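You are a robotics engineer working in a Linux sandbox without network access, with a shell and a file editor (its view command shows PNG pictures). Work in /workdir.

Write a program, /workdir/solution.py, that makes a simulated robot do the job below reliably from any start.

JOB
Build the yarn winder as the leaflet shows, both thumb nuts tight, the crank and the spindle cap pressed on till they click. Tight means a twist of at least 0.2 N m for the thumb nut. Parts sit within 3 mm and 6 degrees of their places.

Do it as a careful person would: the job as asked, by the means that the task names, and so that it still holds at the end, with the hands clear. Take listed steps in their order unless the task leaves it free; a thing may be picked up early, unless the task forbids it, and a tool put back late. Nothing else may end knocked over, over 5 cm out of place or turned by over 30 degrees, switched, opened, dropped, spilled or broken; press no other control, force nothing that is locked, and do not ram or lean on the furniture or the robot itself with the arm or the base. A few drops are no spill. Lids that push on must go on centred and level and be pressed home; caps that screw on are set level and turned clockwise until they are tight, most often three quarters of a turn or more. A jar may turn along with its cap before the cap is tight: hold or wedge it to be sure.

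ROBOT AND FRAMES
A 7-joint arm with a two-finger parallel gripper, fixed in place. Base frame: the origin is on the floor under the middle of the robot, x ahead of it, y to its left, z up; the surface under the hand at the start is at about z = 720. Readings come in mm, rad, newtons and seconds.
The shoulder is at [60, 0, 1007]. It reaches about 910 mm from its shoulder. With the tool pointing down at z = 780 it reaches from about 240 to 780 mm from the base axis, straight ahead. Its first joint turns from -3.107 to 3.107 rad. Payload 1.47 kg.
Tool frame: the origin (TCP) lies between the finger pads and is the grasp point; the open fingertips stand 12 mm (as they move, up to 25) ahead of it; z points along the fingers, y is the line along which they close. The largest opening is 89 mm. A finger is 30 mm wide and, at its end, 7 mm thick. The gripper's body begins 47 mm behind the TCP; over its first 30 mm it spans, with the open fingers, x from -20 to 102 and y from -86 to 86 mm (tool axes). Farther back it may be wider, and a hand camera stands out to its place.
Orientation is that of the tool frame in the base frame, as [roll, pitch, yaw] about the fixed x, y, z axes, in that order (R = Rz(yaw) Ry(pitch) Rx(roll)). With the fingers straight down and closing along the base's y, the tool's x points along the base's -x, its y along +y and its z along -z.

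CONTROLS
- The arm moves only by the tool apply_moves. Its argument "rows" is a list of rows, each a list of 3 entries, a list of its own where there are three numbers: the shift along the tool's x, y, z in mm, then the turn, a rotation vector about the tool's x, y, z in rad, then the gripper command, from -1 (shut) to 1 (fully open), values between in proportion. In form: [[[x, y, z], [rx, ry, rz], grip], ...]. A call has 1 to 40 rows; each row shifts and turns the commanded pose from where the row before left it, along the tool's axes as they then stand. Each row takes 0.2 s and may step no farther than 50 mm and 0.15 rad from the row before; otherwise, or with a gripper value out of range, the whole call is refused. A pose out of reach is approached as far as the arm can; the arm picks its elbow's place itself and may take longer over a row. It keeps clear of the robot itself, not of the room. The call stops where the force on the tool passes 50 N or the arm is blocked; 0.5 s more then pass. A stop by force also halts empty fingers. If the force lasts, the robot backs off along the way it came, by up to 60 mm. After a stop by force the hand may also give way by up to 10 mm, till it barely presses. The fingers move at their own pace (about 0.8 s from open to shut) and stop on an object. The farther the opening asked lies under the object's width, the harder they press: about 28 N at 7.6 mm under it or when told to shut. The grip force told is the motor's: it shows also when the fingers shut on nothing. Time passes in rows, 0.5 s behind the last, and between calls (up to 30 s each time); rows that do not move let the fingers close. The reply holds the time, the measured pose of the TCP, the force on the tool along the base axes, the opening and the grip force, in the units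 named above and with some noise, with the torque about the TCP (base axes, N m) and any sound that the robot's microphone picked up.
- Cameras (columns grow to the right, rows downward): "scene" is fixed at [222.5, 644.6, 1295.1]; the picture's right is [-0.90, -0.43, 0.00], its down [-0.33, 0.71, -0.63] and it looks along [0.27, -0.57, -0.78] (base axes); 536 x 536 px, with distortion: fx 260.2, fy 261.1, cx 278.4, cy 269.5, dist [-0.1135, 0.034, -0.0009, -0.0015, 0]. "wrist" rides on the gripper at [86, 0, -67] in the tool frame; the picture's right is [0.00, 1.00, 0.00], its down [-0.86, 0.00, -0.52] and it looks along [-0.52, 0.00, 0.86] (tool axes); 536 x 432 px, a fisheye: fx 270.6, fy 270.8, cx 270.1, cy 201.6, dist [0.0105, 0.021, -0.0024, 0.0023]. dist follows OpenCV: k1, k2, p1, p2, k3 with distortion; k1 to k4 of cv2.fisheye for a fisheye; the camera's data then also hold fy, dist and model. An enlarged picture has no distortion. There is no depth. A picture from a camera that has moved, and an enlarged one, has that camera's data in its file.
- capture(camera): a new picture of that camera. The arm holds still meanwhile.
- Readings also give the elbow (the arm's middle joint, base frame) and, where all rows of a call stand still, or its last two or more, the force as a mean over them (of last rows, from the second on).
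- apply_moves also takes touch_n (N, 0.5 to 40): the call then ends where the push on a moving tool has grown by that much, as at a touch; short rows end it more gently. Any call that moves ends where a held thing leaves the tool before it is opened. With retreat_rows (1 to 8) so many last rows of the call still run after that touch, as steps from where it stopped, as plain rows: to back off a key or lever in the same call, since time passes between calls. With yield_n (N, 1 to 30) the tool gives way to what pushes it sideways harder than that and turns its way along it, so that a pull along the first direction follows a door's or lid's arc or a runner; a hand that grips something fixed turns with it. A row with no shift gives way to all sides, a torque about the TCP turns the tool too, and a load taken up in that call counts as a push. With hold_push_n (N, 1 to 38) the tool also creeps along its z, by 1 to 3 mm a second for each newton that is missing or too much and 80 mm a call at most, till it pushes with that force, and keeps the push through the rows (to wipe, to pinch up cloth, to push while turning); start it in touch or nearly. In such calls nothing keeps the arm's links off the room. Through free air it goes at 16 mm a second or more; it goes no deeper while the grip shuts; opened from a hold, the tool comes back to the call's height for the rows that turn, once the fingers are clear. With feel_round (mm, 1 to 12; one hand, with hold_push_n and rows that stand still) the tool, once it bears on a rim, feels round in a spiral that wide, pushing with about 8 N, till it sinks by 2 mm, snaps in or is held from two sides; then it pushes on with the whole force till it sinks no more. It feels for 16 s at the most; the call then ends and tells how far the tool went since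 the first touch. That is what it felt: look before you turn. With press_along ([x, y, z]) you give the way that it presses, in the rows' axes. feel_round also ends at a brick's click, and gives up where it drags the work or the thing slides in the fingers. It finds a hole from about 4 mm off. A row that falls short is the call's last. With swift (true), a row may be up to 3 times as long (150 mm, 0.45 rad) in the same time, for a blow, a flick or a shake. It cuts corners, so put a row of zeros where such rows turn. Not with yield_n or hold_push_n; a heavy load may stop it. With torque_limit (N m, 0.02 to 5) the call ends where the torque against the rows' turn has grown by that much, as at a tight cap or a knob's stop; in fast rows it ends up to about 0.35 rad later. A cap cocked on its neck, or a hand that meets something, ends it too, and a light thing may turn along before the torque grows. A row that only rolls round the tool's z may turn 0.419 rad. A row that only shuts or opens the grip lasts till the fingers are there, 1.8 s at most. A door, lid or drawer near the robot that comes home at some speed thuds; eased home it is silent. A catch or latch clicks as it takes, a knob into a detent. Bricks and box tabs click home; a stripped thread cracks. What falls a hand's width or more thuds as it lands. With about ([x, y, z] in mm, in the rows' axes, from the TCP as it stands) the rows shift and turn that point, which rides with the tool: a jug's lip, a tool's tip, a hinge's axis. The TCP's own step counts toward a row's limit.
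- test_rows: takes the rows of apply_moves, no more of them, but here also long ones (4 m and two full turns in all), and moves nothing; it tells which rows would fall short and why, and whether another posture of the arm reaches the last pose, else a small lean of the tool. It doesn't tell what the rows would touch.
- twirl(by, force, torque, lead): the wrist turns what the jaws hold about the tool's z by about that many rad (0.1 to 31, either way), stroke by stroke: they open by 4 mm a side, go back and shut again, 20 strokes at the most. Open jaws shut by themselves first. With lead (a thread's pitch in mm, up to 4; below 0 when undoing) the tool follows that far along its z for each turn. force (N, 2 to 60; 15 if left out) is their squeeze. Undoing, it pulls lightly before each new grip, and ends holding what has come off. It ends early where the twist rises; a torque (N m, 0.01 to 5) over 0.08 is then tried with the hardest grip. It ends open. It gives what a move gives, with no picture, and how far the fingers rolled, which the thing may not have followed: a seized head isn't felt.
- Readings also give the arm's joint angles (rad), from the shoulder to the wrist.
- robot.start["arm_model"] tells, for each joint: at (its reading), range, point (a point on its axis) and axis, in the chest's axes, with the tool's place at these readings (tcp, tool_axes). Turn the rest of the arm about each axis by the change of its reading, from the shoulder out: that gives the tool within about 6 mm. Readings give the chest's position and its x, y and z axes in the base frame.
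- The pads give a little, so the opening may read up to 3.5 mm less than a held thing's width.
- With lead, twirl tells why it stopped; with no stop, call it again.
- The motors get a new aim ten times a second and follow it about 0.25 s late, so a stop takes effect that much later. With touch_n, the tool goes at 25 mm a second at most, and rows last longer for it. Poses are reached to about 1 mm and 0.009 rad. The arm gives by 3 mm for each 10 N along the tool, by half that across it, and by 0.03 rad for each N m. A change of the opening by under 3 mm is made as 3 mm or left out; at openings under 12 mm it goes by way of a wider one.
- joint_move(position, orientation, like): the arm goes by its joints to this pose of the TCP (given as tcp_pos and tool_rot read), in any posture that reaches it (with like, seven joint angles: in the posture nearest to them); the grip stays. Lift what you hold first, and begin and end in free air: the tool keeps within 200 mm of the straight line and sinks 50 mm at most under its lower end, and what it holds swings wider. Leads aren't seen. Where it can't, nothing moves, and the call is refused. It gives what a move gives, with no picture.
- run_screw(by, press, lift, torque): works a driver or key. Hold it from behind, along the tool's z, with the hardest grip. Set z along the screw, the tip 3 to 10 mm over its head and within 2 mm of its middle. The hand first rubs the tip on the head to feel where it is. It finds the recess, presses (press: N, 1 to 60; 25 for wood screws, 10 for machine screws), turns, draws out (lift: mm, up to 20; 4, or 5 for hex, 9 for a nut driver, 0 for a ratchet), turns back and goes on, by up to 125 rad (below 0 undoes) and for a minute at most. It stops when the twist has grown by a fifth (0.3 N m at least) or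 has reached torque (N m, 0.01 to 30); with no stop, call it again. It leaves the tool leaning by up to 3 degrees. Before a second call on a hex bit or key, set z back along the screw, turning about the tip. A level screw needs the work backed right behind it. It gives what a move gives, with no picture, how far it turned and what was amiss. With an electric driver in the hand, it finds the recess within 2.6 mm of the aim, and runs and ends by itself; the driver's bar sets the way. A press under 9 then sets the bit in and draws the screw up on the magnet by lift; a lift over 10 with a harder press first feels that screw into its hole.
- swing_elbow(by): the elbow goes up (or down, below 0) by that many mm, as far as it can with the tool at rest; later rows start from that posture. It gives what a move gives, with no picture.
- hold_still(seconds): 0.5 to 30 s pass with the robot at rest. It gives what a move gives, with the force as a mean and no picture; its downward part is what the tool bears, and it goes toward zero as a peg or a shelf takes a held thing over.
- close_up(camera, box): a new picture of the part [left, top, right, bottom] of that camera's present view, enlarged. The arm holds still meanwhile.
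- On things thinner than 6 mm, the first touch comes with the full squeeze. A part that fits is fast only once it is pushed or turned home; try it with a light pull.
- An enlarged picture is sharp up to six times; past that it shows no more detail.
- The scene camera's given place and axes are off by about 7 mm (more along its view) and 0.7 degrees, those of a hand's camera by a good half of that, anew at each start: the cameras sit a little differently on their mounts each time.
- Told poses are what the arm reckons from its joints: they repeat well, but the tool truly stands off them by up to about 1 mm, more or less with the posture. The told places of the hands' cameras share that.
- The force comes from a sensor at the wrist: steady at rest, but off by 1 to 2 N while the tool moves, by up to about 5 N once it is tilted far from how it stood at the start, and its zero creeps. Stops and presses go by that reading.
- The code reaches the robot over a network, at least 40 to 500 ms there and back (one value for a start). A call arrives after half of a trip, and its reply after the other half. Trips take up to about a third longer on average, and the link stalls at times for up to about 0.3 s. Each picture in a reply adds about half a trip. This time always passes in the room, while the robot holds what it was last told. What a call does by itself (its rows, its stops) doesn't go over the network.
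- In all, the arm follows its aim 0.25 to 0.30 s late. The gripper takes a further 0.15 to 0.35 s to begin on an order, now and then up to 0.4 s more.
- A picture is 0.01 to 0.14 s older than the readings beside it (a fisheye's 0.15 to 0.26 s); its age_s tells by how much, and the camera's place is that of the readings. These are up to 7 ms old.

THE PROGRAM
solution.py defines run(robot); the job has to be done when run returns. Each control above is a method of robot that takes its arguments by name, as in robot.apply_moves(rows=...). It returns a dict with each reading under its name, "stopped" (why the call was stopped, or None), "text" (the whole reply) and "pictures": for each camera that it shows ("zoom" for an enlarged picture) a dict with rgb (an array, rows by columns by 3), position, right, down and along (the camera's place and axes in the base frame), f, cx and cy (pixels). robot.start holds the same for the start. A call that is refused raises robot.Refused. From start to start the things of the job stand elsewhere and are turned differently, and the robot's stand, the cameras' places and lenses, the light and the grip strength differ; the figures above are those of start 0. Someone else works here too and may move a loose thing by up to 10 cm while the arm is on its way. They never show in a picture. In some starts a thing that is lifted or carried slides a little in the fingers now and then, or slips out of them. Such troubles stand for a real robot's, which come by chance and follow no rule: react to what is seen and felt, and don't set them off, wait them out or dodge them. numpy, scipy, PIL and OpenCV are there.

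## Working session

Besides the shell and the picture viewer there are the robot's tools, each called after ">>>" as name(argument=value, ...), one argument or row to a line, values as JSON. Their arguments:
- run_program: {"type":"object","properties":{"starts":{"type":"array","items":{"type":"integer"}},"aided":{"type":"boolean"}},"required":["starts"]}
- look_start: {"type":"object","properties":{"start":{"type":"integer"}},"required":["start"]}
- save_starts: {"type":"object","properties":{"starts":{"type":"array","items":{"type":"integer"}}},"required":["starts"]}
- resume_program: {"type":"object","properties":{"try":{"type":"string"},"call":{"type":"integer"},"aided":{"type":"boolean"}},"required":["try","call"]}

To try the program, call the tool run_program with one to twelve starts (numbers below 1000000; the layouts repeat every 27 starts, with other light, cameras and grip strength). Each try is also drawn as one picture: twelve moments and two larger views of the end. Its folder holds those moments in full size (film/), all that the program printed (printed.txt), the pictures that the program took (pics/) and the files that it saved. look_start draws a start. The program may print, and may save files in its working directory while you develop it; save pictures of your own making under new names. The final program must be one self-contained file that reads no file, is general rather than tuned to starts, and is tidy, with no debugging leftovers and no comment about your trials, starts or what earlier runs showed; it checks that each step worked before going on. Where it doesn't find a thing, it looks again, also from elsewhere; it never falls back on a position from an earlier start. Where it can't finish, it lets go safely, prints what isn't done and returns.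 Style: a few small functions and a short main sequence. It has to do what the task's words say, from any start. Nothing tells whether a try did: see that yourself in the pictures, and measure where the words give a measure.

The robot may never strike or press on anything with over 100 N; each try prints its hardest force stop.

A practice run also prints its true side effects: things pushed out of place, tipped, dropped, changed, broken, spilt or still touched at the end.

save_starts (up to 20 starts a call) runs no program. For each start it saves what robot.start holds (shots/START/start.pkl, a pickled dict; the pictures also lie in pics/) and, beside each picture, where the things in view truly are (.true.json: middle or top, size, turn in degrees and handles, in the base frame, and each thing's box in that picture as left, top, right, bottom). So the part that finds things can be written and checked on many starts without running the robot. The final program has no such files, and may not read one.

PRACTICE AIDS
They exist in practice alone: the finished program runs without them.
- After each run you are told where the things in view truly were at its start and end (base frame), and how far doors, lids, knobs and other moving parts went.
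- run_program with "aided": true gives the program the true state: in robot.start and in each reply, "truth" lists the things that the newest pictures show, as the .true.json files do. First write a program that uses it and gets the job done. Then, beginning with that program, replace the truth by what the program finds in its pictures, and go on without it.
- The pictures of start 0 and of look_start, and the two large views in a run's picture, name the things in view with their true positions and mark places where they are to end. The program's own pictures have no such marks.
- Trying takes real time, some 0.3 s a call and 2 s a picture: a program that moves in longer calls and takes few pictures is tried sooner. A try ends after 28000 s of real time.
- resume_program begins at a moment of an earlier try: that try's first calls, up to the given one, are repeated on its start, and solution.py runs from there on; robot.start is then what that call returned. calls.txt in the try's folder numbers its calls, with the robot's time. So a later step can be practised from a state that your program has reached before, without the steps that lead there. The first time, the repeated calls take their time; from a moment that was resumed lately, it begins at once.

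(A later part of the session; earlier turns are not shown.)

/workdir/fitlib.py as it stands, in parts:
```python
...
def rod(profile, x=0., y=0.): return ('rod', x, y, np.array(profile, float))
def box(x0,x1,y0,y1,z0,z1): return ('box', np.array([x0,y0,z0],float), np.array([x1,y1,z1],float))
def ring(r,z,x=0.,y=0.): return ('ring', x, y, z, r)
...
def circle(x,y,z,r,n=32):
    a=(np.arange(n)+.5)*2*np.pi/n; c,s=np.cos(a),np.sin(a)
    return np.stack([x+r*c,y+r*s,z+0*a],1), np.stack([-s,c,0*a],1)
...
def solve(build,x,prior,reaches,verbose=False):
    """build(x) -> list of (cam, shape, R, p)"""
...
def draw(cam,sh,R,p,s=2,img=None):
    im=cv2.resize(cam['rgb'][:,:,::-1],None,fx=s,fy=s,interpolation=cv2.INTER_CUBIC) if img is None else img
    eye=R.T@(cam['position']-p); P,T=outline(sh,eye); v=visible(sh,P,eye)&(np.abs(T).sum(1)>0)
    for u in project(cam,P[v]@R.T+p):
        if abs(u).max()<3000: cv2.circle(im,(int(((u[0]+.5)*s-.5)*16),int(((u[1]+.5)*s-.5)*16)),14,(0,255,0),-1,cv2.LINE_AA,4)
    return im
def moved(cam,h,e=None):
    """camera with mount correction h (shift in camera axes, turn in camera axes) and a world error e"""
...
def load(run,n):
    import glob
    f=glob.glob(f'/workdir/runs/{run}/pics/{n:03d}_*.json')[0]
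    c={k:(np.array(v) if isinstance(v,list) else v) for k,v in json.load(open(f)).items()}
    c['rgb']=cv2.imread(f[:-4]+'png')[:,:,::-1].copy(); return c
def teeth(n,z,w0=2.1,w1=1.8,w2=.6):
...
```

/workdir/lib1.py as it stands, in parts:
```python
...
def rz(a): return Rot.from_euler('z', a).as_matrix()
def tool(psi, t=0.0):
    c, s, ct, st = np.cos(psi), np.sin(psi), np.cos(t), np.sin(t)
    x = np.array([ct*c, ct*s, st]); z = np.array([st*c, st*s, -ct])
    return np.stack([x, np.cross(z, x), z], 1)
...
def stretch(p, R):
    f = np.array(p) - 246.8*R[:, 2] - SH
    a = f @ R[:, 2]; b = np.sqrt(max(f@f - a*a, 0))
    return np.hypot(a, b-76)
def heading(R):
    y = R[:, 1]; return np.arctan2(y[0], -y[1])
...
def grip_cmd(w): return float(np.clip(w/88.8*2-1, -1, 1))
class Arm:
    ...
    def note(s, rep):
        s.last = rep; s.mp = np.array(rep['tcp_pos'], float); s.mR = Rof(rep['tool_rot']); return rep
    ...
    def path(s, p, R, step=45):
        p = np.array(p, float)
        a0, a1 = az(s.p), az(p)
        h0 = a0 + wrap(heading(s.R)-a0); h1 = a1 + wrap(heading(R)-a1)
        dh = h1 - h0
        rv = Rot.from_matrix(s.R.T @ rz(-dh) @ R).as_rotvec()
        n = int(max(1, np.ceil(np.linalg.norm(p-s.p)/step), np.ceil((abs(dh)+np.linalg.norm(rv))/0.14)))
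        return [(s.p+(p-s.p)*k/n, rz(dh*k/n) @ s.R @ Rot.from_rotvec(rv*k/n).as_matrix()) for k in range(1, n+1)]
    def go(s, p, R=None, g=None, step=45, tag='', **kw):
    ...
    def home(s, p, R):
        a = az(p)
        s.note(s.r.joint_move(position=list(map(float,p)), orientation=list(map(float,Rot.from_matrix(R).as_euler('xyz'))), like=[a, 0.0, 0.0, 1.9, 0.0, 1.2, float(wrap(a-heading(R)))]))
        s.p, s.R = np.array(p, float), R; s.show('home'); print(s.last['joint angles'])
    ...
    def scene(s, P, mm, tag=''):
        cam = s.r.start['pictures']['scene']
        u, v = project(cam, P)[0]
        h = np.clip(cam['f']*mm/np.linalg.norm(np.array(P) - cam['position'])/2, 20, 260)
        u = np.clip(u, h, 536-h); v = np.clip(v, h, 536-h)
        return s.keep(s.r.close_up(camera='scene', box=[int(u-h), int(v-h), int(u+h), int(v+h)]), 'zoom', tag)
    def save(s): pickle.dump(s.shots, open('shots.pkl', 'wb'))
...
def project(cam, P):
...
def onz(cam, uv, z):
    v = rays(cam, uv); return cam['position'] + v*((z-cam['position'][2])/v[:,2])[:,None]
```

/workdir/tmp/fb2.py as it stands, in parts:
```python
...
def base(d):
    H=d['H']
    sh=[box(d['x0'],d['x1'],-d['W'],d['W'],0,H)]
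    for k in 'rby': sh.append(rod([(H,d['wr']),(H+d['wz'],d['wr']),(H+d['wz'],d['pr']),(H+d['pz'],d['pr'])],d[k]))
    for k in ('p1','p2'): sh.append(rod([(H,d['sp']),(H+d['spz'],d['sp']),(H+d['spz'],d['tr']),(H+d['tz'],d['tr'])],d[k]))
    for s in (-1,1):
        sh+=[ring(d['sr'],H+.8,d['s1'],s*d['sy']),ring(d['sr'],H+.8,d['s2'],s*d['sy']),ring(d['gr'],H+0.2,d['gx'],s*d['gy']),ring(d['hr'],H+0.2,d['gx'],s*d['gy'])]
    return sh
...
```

```bash
cd /workdir
cat > tmp/fq.py <<'EOF'
import sys; sys.path.insert(0,'/workdir')
from fitlib import *
H=np.array([-3.8,1.4,-10.5,.0018,-.0003,0])
def C(run,n):
    c=moved(load(run,n),H); c['cx']-=.5; c['cy']-=.5; return c
A=lambda n:C('008_start0',n); B=lambda n:C('006_start0',n); E=lambda n:C('009_start0',n)
ims=[]
def fit(name,cams,shape,D,pos,yaw,R0=np.eye(3),z=720,show=2):
    keys=list(D); n=len(keys)
    def build(x,dims=True):
        d=dict(zip(keys,x[3:])) if dims else D; e=x[3+n:].reshape(-1,3)
        sh=shape(d)
        return [(c,sh,rz(x[2])@R0,np.array([x[0],x[1],z])+k) for c,k in zip(cams,e)]
    x=[*pos,np.radians(yaw)]+list(D.values())+[0]*3*len(cams); pr=[1,1,.03]+[2]*n+[.15]*3*len(cams)
    x,_=solve(lambda x:build(x,False),x,pr,[-2,5]); x,s=solve(build,x,pr,[12,8,6,4,3,2])
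    print(name,x[:2].round(1),np.degrees(x[2]).round(1),{k:round(float(v),1) for k,v in zip(keys,x[3:])})
    for b in build(x)[:show]: ims.append(cv2.resize(draw(*b,s=1),(400,400),interpolation=cv2.INTER_AREA))
fit('red',[A(15),E(16),E(14),E(12),E(9)],lambda d:[rod([(0,38.25),(d['t'],38.25),(d['t'],d['hr']),(d['hz']-1,d['hr']),(d['hz'],d['hr']-1),(d['hz'],d['sr']),(54,d['sr']),(55,d['sr']-1)])]+teeth(28,d['t'],d['a'],d['b'],d['c']),dict(t=10,hr=8.5,hz=43,sr=5,a=2,b=1.8,c=.6),(400,322),-25)
fit('blue',[A(20),B(50),B(44)],lambda d:[rod([(0,20.25),(d['t'],20.25),(d['t'],d['hr']),(29,d['hr']),(30,d['hr']-1)]),ring(d['b'],30)]+teeth(16,d['t']),dict(t=10,hr=8.7,b=4.2),(290,551),-170)
fit('spindle',[A(54),A(59),B(62),B(38)],lambda d:[rod([(0,14.25),(d['t'],14.25),(d['t'],d['hr']),(d['hz'],d['hr']),(d['hz'],d['sr']),(d['sz'],d['sr']),(d['sz'],d['tr']),(152,d['tr']),(153,d['tr']-1)])]+teeth(12,d['t']),dict(t=10,hr=8.5,hz=45,sr=4.8,sz=143,tr=3.4),(664,314),104,show=3)
fit('cone',[A(64),E(9),E(12)],lambda d:[rod([(0,d['a']),(81,d['b']),(82,d['b']-1)]),ring(d['h'],82)],dict(a=23.5,b=12.5,h=4.7),(585,429),0,show=1)
fit('nut',[B(50),B(44)],lambda d:[rod([(0,d['a']),(d['z'],d['a']),(d['z'],d['r']),(13.3,d['r']),(14,d['r']-.7)]),ring(d['h'],14)],dict(a=7.5,z=5,r=12.7,h=3),(253,495),0,show=1)
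fit('cap',[A(68),A(74)],lambda d:[rod([(0,d['a']),(d['z'],d['a']),(18,d['r'])])],dict(a=11,z=14,r=5),(691,183),0)
def guide(d,top): return [rod([(d['z0'],d['r']),(d['z1']-2,d['r']),(d['z1'],d['r']-2),(d['z1'],d['s']),(top-20,d['s'])])]
fit('short',[A(79),A(84)],lambda d:guide(d,95),dict(z0=24,z1=56,r=8,s=2),(556,92),13,show=1)
fit('tall',[A(79),A(84)],lambda d:guide(d,140),dict(z0=24,z1=56,r=8,s=2),(614,106),13,show=1)
def crank(d): return [rod([(0,d['r']),(d['h'],d['r'])]),ring(d['b'],d['h']),box(-d['w'],d['w'],d['e'],-11,d['a0'],d['a1']),rod([(d['a1'],d['k']-2.5),(d['a1']+3,d['k']),(36,d['k']),(40,d['k']-3)],0,d['y'])]
R0=Rot.from_euler('y',90,degrees=True).as_matrix()
for sg in (1,):
  best=None
  print(onz(B(9),[(235,165),(440,330),(335,415)],732))
while len(ims)%4: ims.append(ims[0]*0)
cv2.imwrite('tmp/a.png',np.vstack([np.hstack(ims[i:i+4]) for i in range(0,len(ims),4)]))
EOF
python3 tmp/fq.py
```

```text
red [401. 323.] -25.1 {'t': 10.3, 'hr': 8.9, 'hz': 43.1, 'sr': 4.9, 'a': 2.3, 'b': 2.1, 'c': 0.8}
blue [290.1 551.7] -169.9 {'t': 10.0, 'hr': 9.0, 'b': 4.2}
spindle [664.3 315.1] 103.4 {'t': 9.8, 'hr': 8.9, 'hz': 43.6, 'sr': 5.0, 'sz': 143.4, 'tr': 3.5}
cone [585.9 429.9] -0.0 {'a': 23.4, 'b': 13.5, 'h': 5.3}
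nut [253.6 495.4] 0.0 {'a': 7.9, 'z': 6.0, 'r': 13.1, 'h': 3.2}
cap [691.9 182.6] 0.0 {'a': 11.0, 'z': 14.0, 'r': 6.8}
short [556.1  93. ] 13.0 {'z0': 24.1, 'z1': 56.1, 'r': 8.0, 's': 1.7}
tall [614.6 106.4] 13.0 {'z0': 24.0, 'z1': 56.0, 'r': 8.0, 's': 1.7}
[[353.0518699  618.11778777 732.        ]
 [400.49610013 586.31981729 732.        ]
 [376.67425085 567.10102613 732.        ]]
```

View /workdir/tmp/a.png

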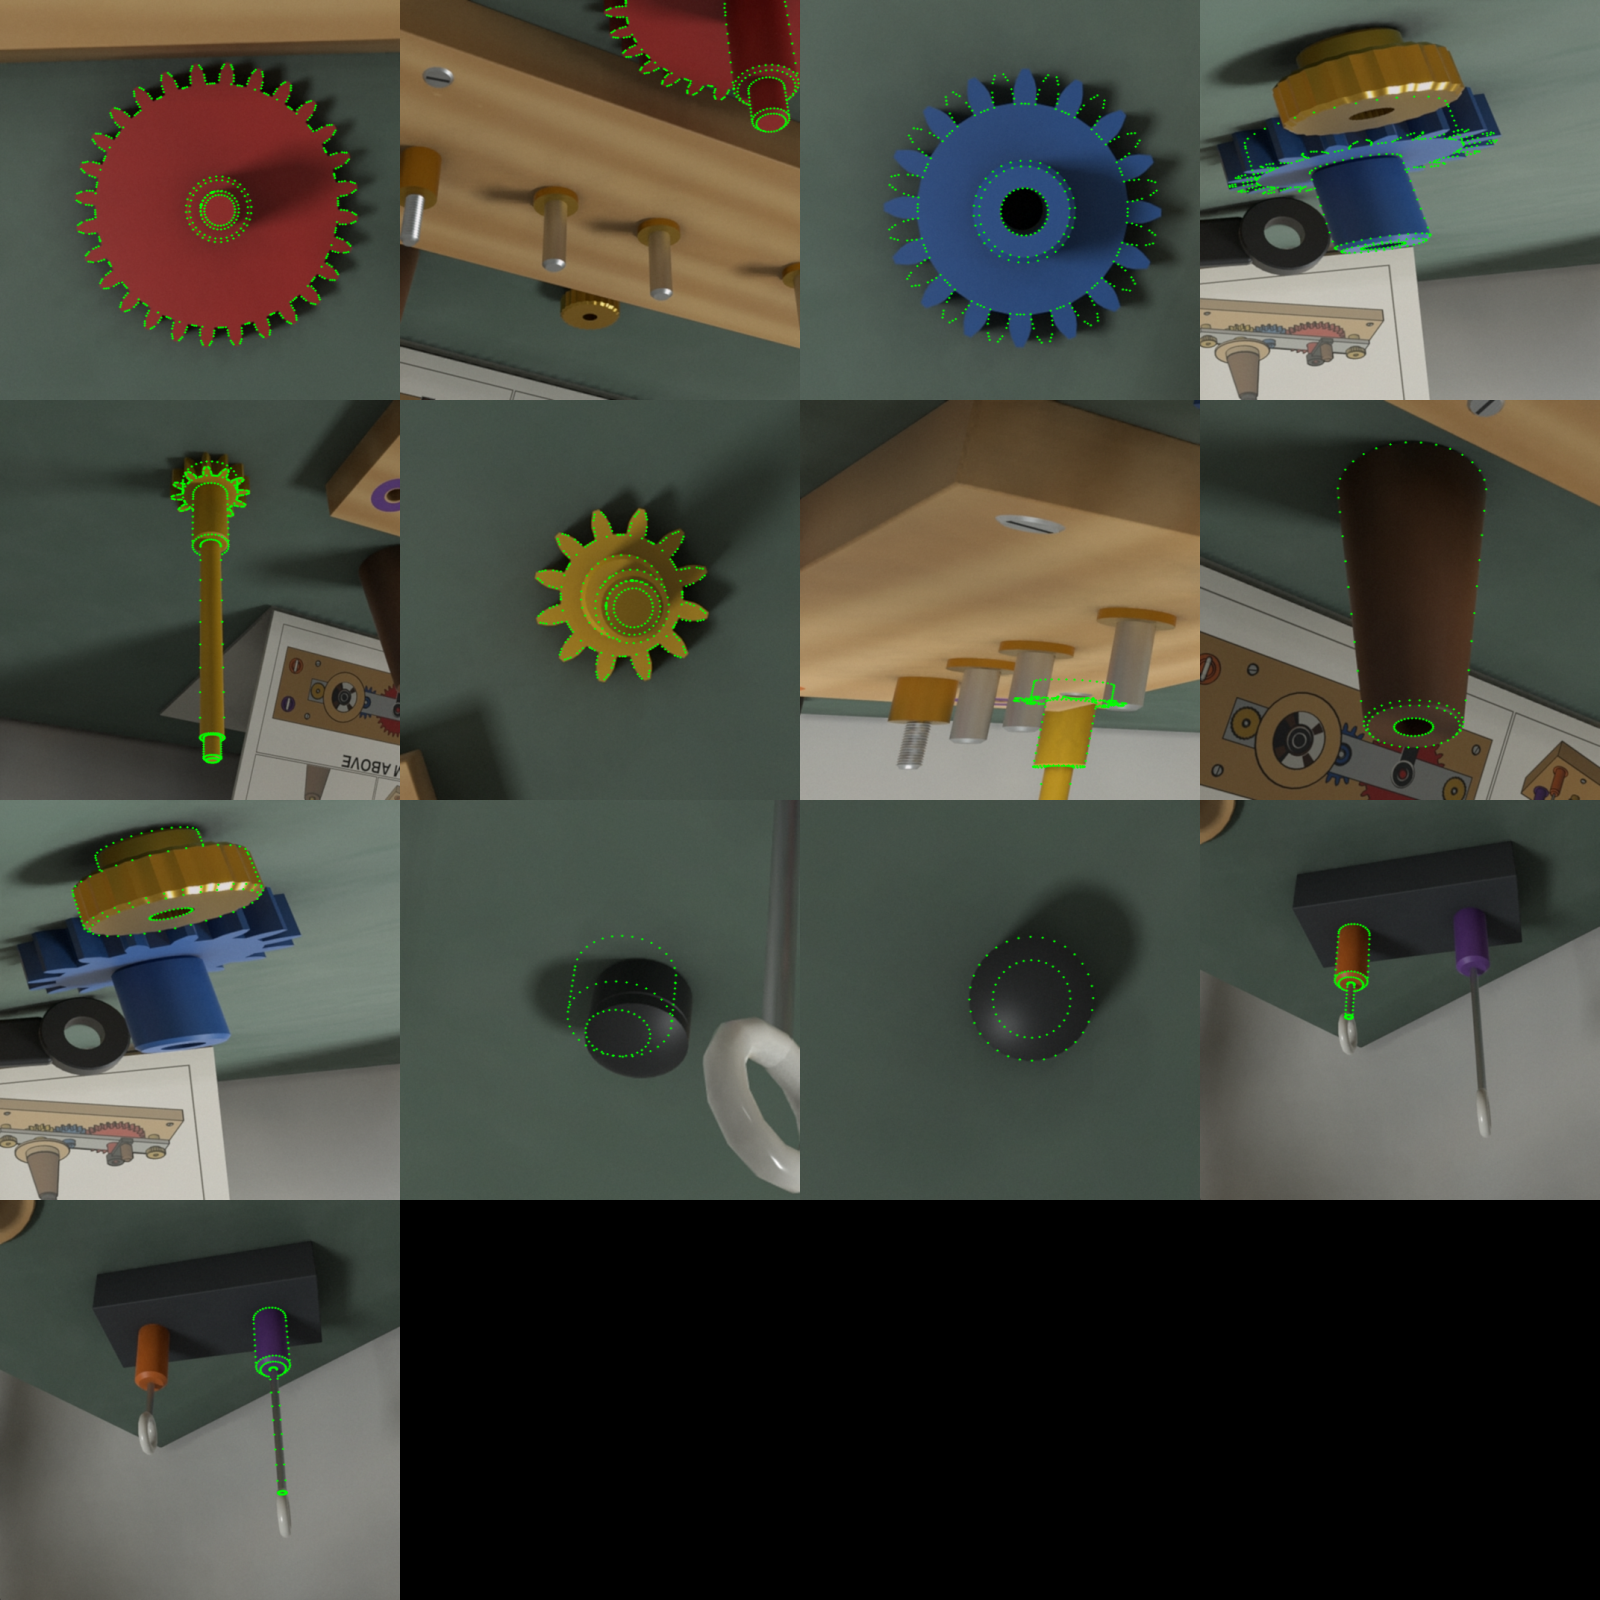

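```bash
cd /workdir
cat lib1.py > solution.py; cat >> solution.py <<'EOF'
def run(robot):
    a = Arm(robot)
    D = np.radians
    cam = robot.start['pictures']['scene']
    a.home([400, 280, 1100], tool(D(36), 0))
    p = np.array([330., 250, 1210]); d = cam['position'] - p; h = np.arctan2(d[1], d[0])
    for psi, w in ((h-D(90), 89), (h, 89), (h, 26), (h-D(135), 26)):
        a.go(p, tool(psi), g=grip_cmd(w)); a.note(robot.hold_still(seconds=1.0))
        a.scene(p+[0,0,70], 330, 'hand')
    a.save()
EOF
```

```text
(no output)
```

>>> run_program(
  starts=[8],
)

```text
start 8: the program ran to its end; ended at 25 s after 13 calls; force stops 0; side effects: none; picture: runs/011_start8/film.png
truly, at the start (base frame, mm): red gear middle [172.0, 477.0, 747.0], turned -92.0 degrees; blue gear middle [271.0, 576.0, 735.0], turned 151.0 degrees; spindle gear middle [625.0, 38.0, 796.0], turned 29.0 degrees; gear bridge middle [334.0, 250.0, 734.0], turned -42.0 degrees; cone platter middle [515.0, 189.0, 729.0], turned -132.0 degrees; winding cone middle [711.0, 307.0, 761.0], turned 6.0 degrees; tall yarn guide middle [550.0, 81.0, 794.0], turned 38.0 degrees; short yarn guide middle [503.0, 44.0, 772.0], turned 38.0 degrees; thumb nut middle [537.0, 501.0, 727.0], turned -81.0 degrees; thumb nut middle [251.0, 423.0, 727.0], turned -48.0 degrees; winder crank middle [424.0, 285.0, 730.0], turned 93.0 degrees; spindle cap middle [654.0, 397.0, 729.0], turned -3.0 degrees; bridge rest middle [334.0, 250.0, 725.0], turned -42.0 degrees; green braiding bobbin middle [132.0, 582.0, 738.0], turned -45.0 degrees; guide block middle [527.0, 63.0, 732.0], turned -52.0 degrees; leaflet middle [747.0, 511.0, 853.0], turned -43.0 degrees
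truly, at the end (base frame, mm): red gear middle [172.0, 477.0, 747.0], turned -92.0 degrees; blue gear middle [271.0, 576.0, 735.0], turned 151.0 degrees; spindle gear middle [625.0, 38.0, 796.0], turned 29.0 degrees; gear bridge middle [334.0, 250.0, 734.0], turned -42.0 degrees; cone platter middle [515.0, 189.0, 729.0], turned -132.0 degrees; winding cone middle [711.0, 307.0, 761.0], turned 6.0 degrees; tall yarn guide middle [550.0, 81.0, 794.0], turned 38.0 degrees; short yarn guide middle [503.0, 44.0, 772.0], turned 38.0 degrees; thumb nut middle [537.0, 501.0, 727.0], turned -81.0 degrees; thumb nut middle [251.0, 423.0, 727.0], turned -48.0 degrees; winder crank middle [424.0, 285.0, 730.0], turned 93.0 degrees; spindle cap middle [654.0, 397.0, 729.0], turned -3.0 degrees
home 3.6 [400.1, 280.0, 1100.0] psi 36.1 t 0.1 err [0.1 0.  0. ] [ 1. -2.  2.] F [-0.1, 0.1, 0.0] T [-0.01, -0.01, 0.0] w 88.9 0.2 None {}
[0.632, -0.126, 0.052, 1.798, 0.007, 1.468, 0.054]
 5.8 [330.0, 249.8, 1210.0] psi -10.1 t 0.3 err [ 0.  -0.2  0. ] [ 1. -5. -2.] F [-0.2, 0.4, -0.1] T [-0.05, -0.03, 0.0] w 88.9 0.0 None {}
 11.5 [329.8, 250.2, 1209.7] psi 80.1 t 0.1 err [-0.2  0.2 -0.3] [ 2. -1.  1.] F [0.0, 0.1, 0.1] T [-0.01, 0.0, 0.0] w 88.9 0.1 None {}
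 15.9 [330.2, 250.1, 1209.8] psi 79.9 t 0.1 err [ 0.2  0.1 -0.2] [ 2. -2. -2.] F [-0.1, 0.1, 0.1] T [-0.01, -0.02, 0.0] w 26.3 0.1 None {'mean force': [-0.02, 0.08, 0.1]}
 22.5 [330.4, 249.8, 1209.7] psi -54.9 t 0.1 err [ 0.4 -0.2 -0.3] [-2. -1.  1.] F [-0.3, 0.0, 0.1] T [0.0, -0.05, 0.0] w 26.3 0.0 None {}
```

```bash
cd /workdir; cat > tmp/hand.py <<'EOF'
import sys,glob; sys.path.insert(0,'/workdir')
from fitlib import *
S=pickle.load(open(sorted(glob.glob('runs/*/shots.pkl'))[-1],'rb'))
def plane(c,ax):
    res=.4; a=np.arange(-125,125,res); z=np.arange(-260,40,res)
    A,Z=np.meshgrid(a,z); P=np.zeros(A.shape+(3,)); P[...,ax]=A; P[...,2]=Z
    uv=project(c,P.reshape(-1,3)@c['R'].T+c['tcp']).reshape(A.shape+(2,)).astype(np.float32)
    im=cv2.remap(c['rgb'],uv[...,0],uv[...,1],cv2.INTER_CUBIC)[:,:,::-1].copy()
    im=(255*(im/255)**.7).astype(np.uint8)
    for v in range(-120,121,20):
        u=int((v+125)/res); im[:,u]=im[:,u]*.6+np.array([0,100,0]); cv2.putText(im,str(v),(u+1,12),0,.35,(0,0,255),1)
    for v in range(-240,41,20):
        u=min(int((v+260)/res),len(z)-1); im[u]=im[u]*.6+np.array([0,100,0]); cv2.putText(im,str(v),(1,u-2),0,.35,(0,0,255),1)
    return im
cv2.imwrite('tmp/a.png',np.hstack([plane(S[0],0),plane(S[1],1),plane(S[2],1)]))
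for c in S: print(c['R'].T@(c['position']-c['tcp']))
EOF
python3 tmp/hand.py
```

```text
[ 2.43908246e-01 -4.01581057e+02 -8.55602432e+01]
[401.40044161  -0.74964629 -85.29867235]
[401.40044161  -0.74964629 -85.29867235]
[-283.39288649 -284.06463914  -87.31948625]
```

View /workdir/tmp/a.png

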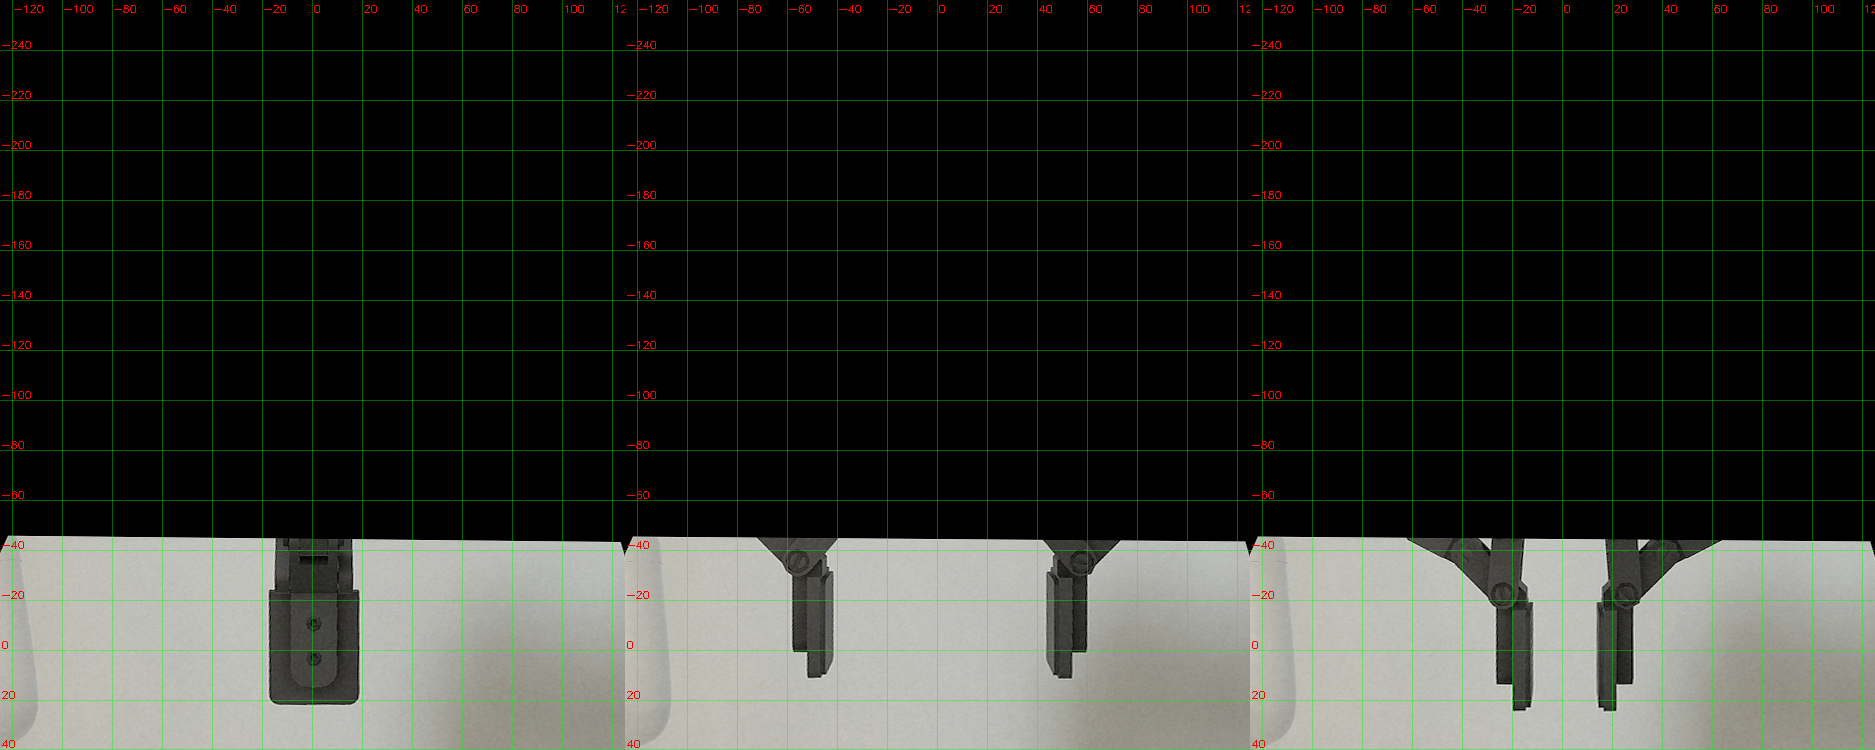

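```bash
cd /workdir; sed -i 's/p = np.array(\[330., 250, 1210\])/p = np.array([380., 150, 1280])/; s/(h-D(135), 26))/(h-D(180), 26))/' solution.py; sed -i 's/plane(S\[2\],1)/plane(S[3],1)/' tmp/hand.py
```

```text
(no output)
```

>>> run_program(
  starts=[14],
)

```text
start 14: the program ran to its end; ended at 26 s after 13 calls; force stops 0; side effects: none; picture: runs/012_start14/film.png
truly, at the start (base frame, mm): red gear middle [287.0, 367.0, 747.0], turned -55.0 degrees; blue gear middle [376.0, 524.0, 735.0], turned 37.0 degrees; spindle gear middle [796.0, 119.0, 796.0], turned 66.0 degrees; gear bridge middle [434.0, 217.0, 734.0], turned -43.0 degrees; cone platter middle [582.0, 95.0, 729.0], turned 39.0 degrees; winding cone middle [883.0, 202.0, 761.0], turned -112.0 degrees; tall yarn guide middle [716.0, -30.0, 794.0], turned 64.0 degrees; short yarn guide middle [690.0, -84.0, 772.0], turned 64.0 degrees; thumb nut middle [656.0, 352.0, 727.0], turned -71.0 degrees; thumb nut middle [437.0, 450.0, 727.0], turned -91.0 degrees; winder crank middle [493.0, 258.0, 730.0], turned -72.0 degrees; spindle cap middle [612.0, -44.0, 729.0], turned -113.0 degrees; bridge rest middle [434.0, 217.0, 725.0], turned -43.0 degrees
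truly, at the end (base frame, mm): red gear middle [287.0, 367.0, 747.0], turned -55.0 degrees; blue gear middle [376.0, 524.0, 735.0], turned 37.0 degrees; spindle gear middle [796.0, 119.0, 796.0], turned 66.0 degrees; gear bridge middle [434.0, 217.0, 734.0], turned -43.0 degrees; cone platter middle [582.0, 95.0, 729.0], turned 39.0 degrees; winding cone middle [883.0, 202.0, 761.0], turned -112.0 degrees; tall yarn guide middle [716.0, -30.0, 794.0], turned 64.0 degrees; short yarn guide middle [690.0, -84.0, 772.0], turned 64.0 degrees; thumb nut middle [656.0, 352.0, 727.0], turned -71.0 degrees; thumb nut middle [437.0, 450.0, 727.0], turned -91.0 degrees; winder crank middle [493.0, 258.0, 730.0], turned -72.0 degrees; spindle cap middle [612.0, -44.0, 729.0], turned -113.0 degrees
home 3.7 [400.0, 280.4, 1099.8] psi 36.1 t -0.1 err [ 0.   0.4 -0.2] [-4. -0.  2.] F [-0.2, 0.0, 0.1] T [-0.02, -0.04, 0.0] w 88.7 0.1 None {}
[0.764, -0.122, -0.068, 1.794, -0.01, 1.471, 0.068]
 5.6 [380.3, 150.1, 1278.9] psi 33.3 t -0.1 err [ 0.3  0.1 -1.1] [2. 4. 4.] F [0.3, 0.0, 0.1] T [0.01, 0.03, 0.01] w 88.7 0.0 None {}
 11.3 [380.4, 150.2, 1280.0] psi 123.3 t -0.1 err [0.4 0.2 0. ] [-2.  1.  4.] F [0.1, 0.2, 0.0] T [-0.04, 0.0, -0.01] w 88.7 0.1 None {}
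 15.6 [380.4, 150.2, 1280.0] psi 123.1 t -0.1 err [0.4 0.2 0. ] [-4.  2.  1.] F [0.1, 0.2, 0.0] T [-0.04, 0.0, 0.0] w 25.5 0.0 None {'mean force': [0.09, 0.18, -0.04]}
 23.4 [380.4, 149.9, 1279.9] psi -57.2 t -0.2 err [ 0.4 -0.1 -0.1] [ 4.  1. -5.] F [0.2, 0.1, 0.3] T [-0.01, 0.03, 0.01] w 25.5 0.0 None {}
```

```bash
cd /workdir; python3 tmp/hand.py
```

```text
[   1.67687462 -594.22391638 -175.87443047]
[ 593.08993704   -0.60671913 -179.18551412]
[ 593.08993704   -0.60671913 -179.18551412]
[-594.45881932    1.03241261 -175.62544307]
```

View /workdir/tmp/a.png

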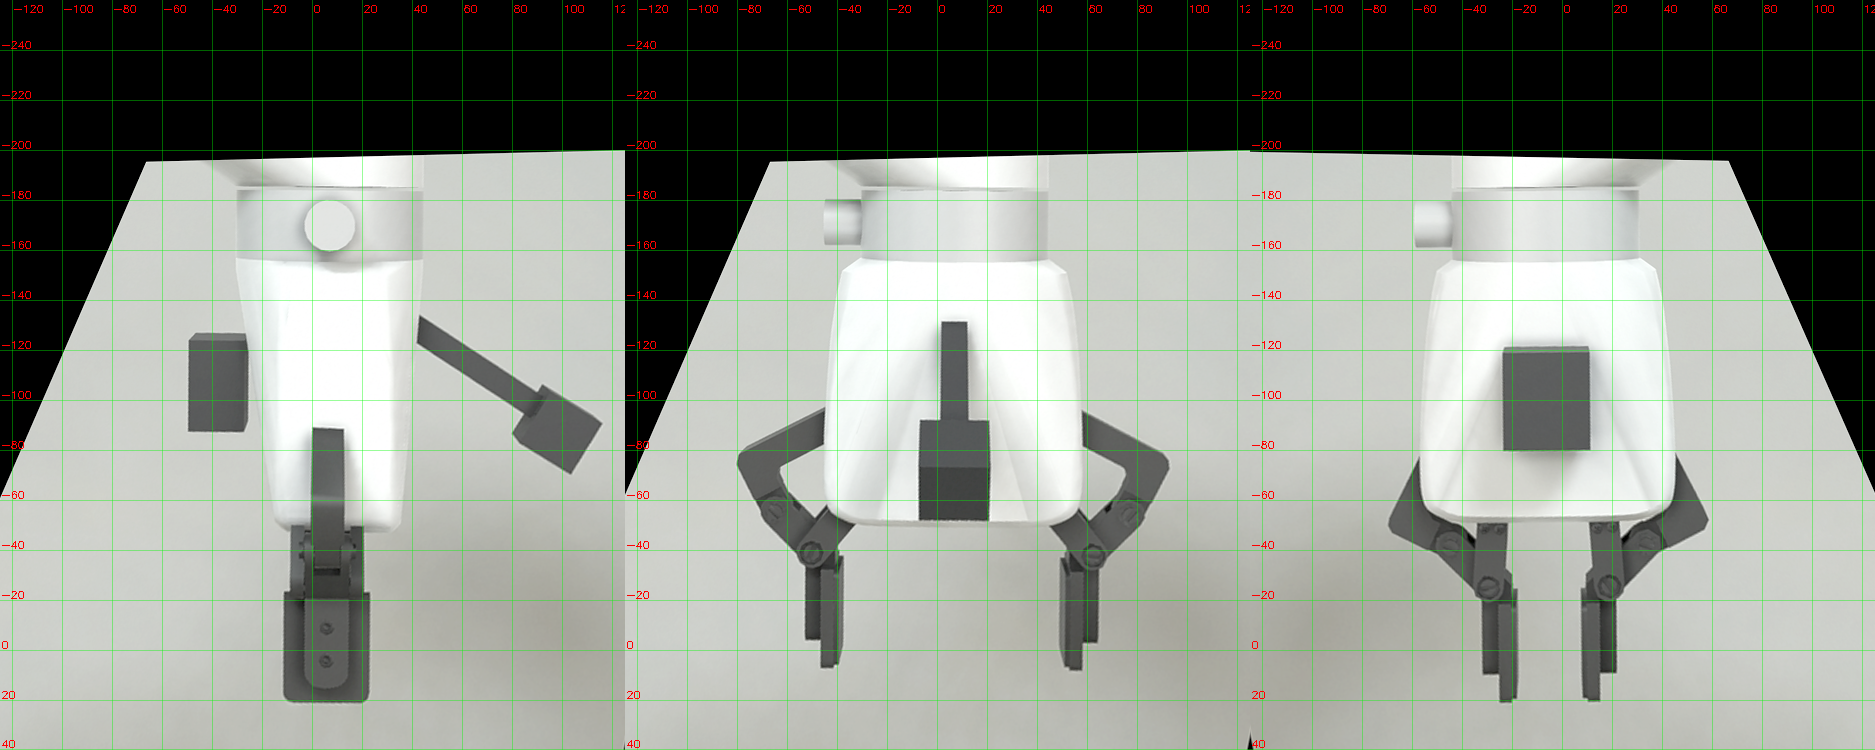

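```bash
cd /workdir
cat > tmp/col.py <<'EOF'
import sys; sys.path.insert(0,'/workdir')
from fitlib import *
import matplotlib; matplotlib.use('Agg'); import matplotlib.pyplot as plt
out={}
def samp(c,P):
    uv=project(c,P)-.5; H,W=c['rgb'].shape[:2]
    ok=(uv[:,0]>2)&(uv[:,1]>2)&(uv[:,0]<W-3)&(uv[:,1]<H-3)&((P-c['position'])@c['along']>0)
    if ok.mean()<.9: return None
    uv=uv[ok].round().astype(int); return c['rgb'][uv[:,1],uv[:,0]].astype(float)
tabs=[]
for s in range(40):
    d=pickle.load(open(f'shots/{s}/start.pkl','rb'))
    for cn in ('scene','wrist'):
        c=d['pictures'][cn]; T=json.load(open(f'shots/{s}/pics/000_{cn}.true.json'))['things']
        g=np.stack(np.meshgrid(np.arange(250,800,10),np.arange(100,600,10),[720]),-1).reshape(-1,3).astype(float)
        uv=project(c,g); H,W=c['rgb'].shape[:2]; ok=(uv[:,0]>2)&(uv[:,1]>2)&(uv[:,0]<W-3)&(uv[:,1]<H-3); uv=uv[ok].astype(int)
        L=np.log(c['rgb'][uv[:,1],uv[:,0]]+4.); gr=(L[:,1]-L[:,0]>.08)&(L[:,1]-L[:,2]>-.05)
        if gr.sum()<100: continue
        tab=np.median(L[gr],0); tabs.append((cn=='wrist',tab[0]-tab[1],tab[2]-tab[1],np.exp(tab[1])))
        def add(n,v):
            if v is not None:
                l=np.median(np.log(v+4),0)-tab; out.setdefault(n,[]).append((l[0]-l[1],l[2]-l[1],l.max(),cn=='wrist'))
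        for t in T:
            n=t['name']; C=np.array(t['centre']); r={'red gear':(22,730),'blue gear':(13,730),'cone platter':(15,738),'winding cone':(3,760),'thumb nut':(7,734),'spindle cap':(3,732),'spindle gear':(9,730),'gear bridge':(6,738),'guide block':(10,744),'tall yarn guide':(1,760),'short yarn guide':(1,760),'leaflet':(30,850)}.get(n)
            if r and (cn=='wrist' or n in('red gear','blue gear','cone platter','winding cone','gear bridge','guide block')): add(n,samp(c,circle(C[0],C[1],r[1],r[0],12)[0]))
tabs=np.array(tabs)
for k in (0,1): print('table',k,np.percentile(tabs[tabs[:,0]==k,1:],[0,50,100],0).round(2).tolist())
fig,ax=plt.subplots(1,2,figsize=(16,8))
for i,(n,v) in enumerate(out.items()):
    v=np.array(v); print(n,len(v),np.median(v[:,:3],0).round(2))
    ax[0].scatter(v[:,0],v[:,1],label=n,s=14,color=plt.cm.tab20(i*5%20+i//4)); ax[1].scatter(v[:,0],v[:,2],s=14,color=plt.cm.tab20(i*5%20+i//4))
ax[0].legend(); ax[0].grid(); ax[1].grid(); plt.tight_layout(); plt.savefig('tmp/a.png',dpi=80)
EOF
python3 tmp/col.py
```

```text
Traceback (most recent call last):
  File "/workdir/tmp/col.py", line 3, in <module>
    import matplotlib; matplotlib.use('Agg'); import matplotlib.pyplot as plt
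    ^^^^^^^^^^^^^^^^^
ModuleNotFoundError: No module named 'matplotlib'
```

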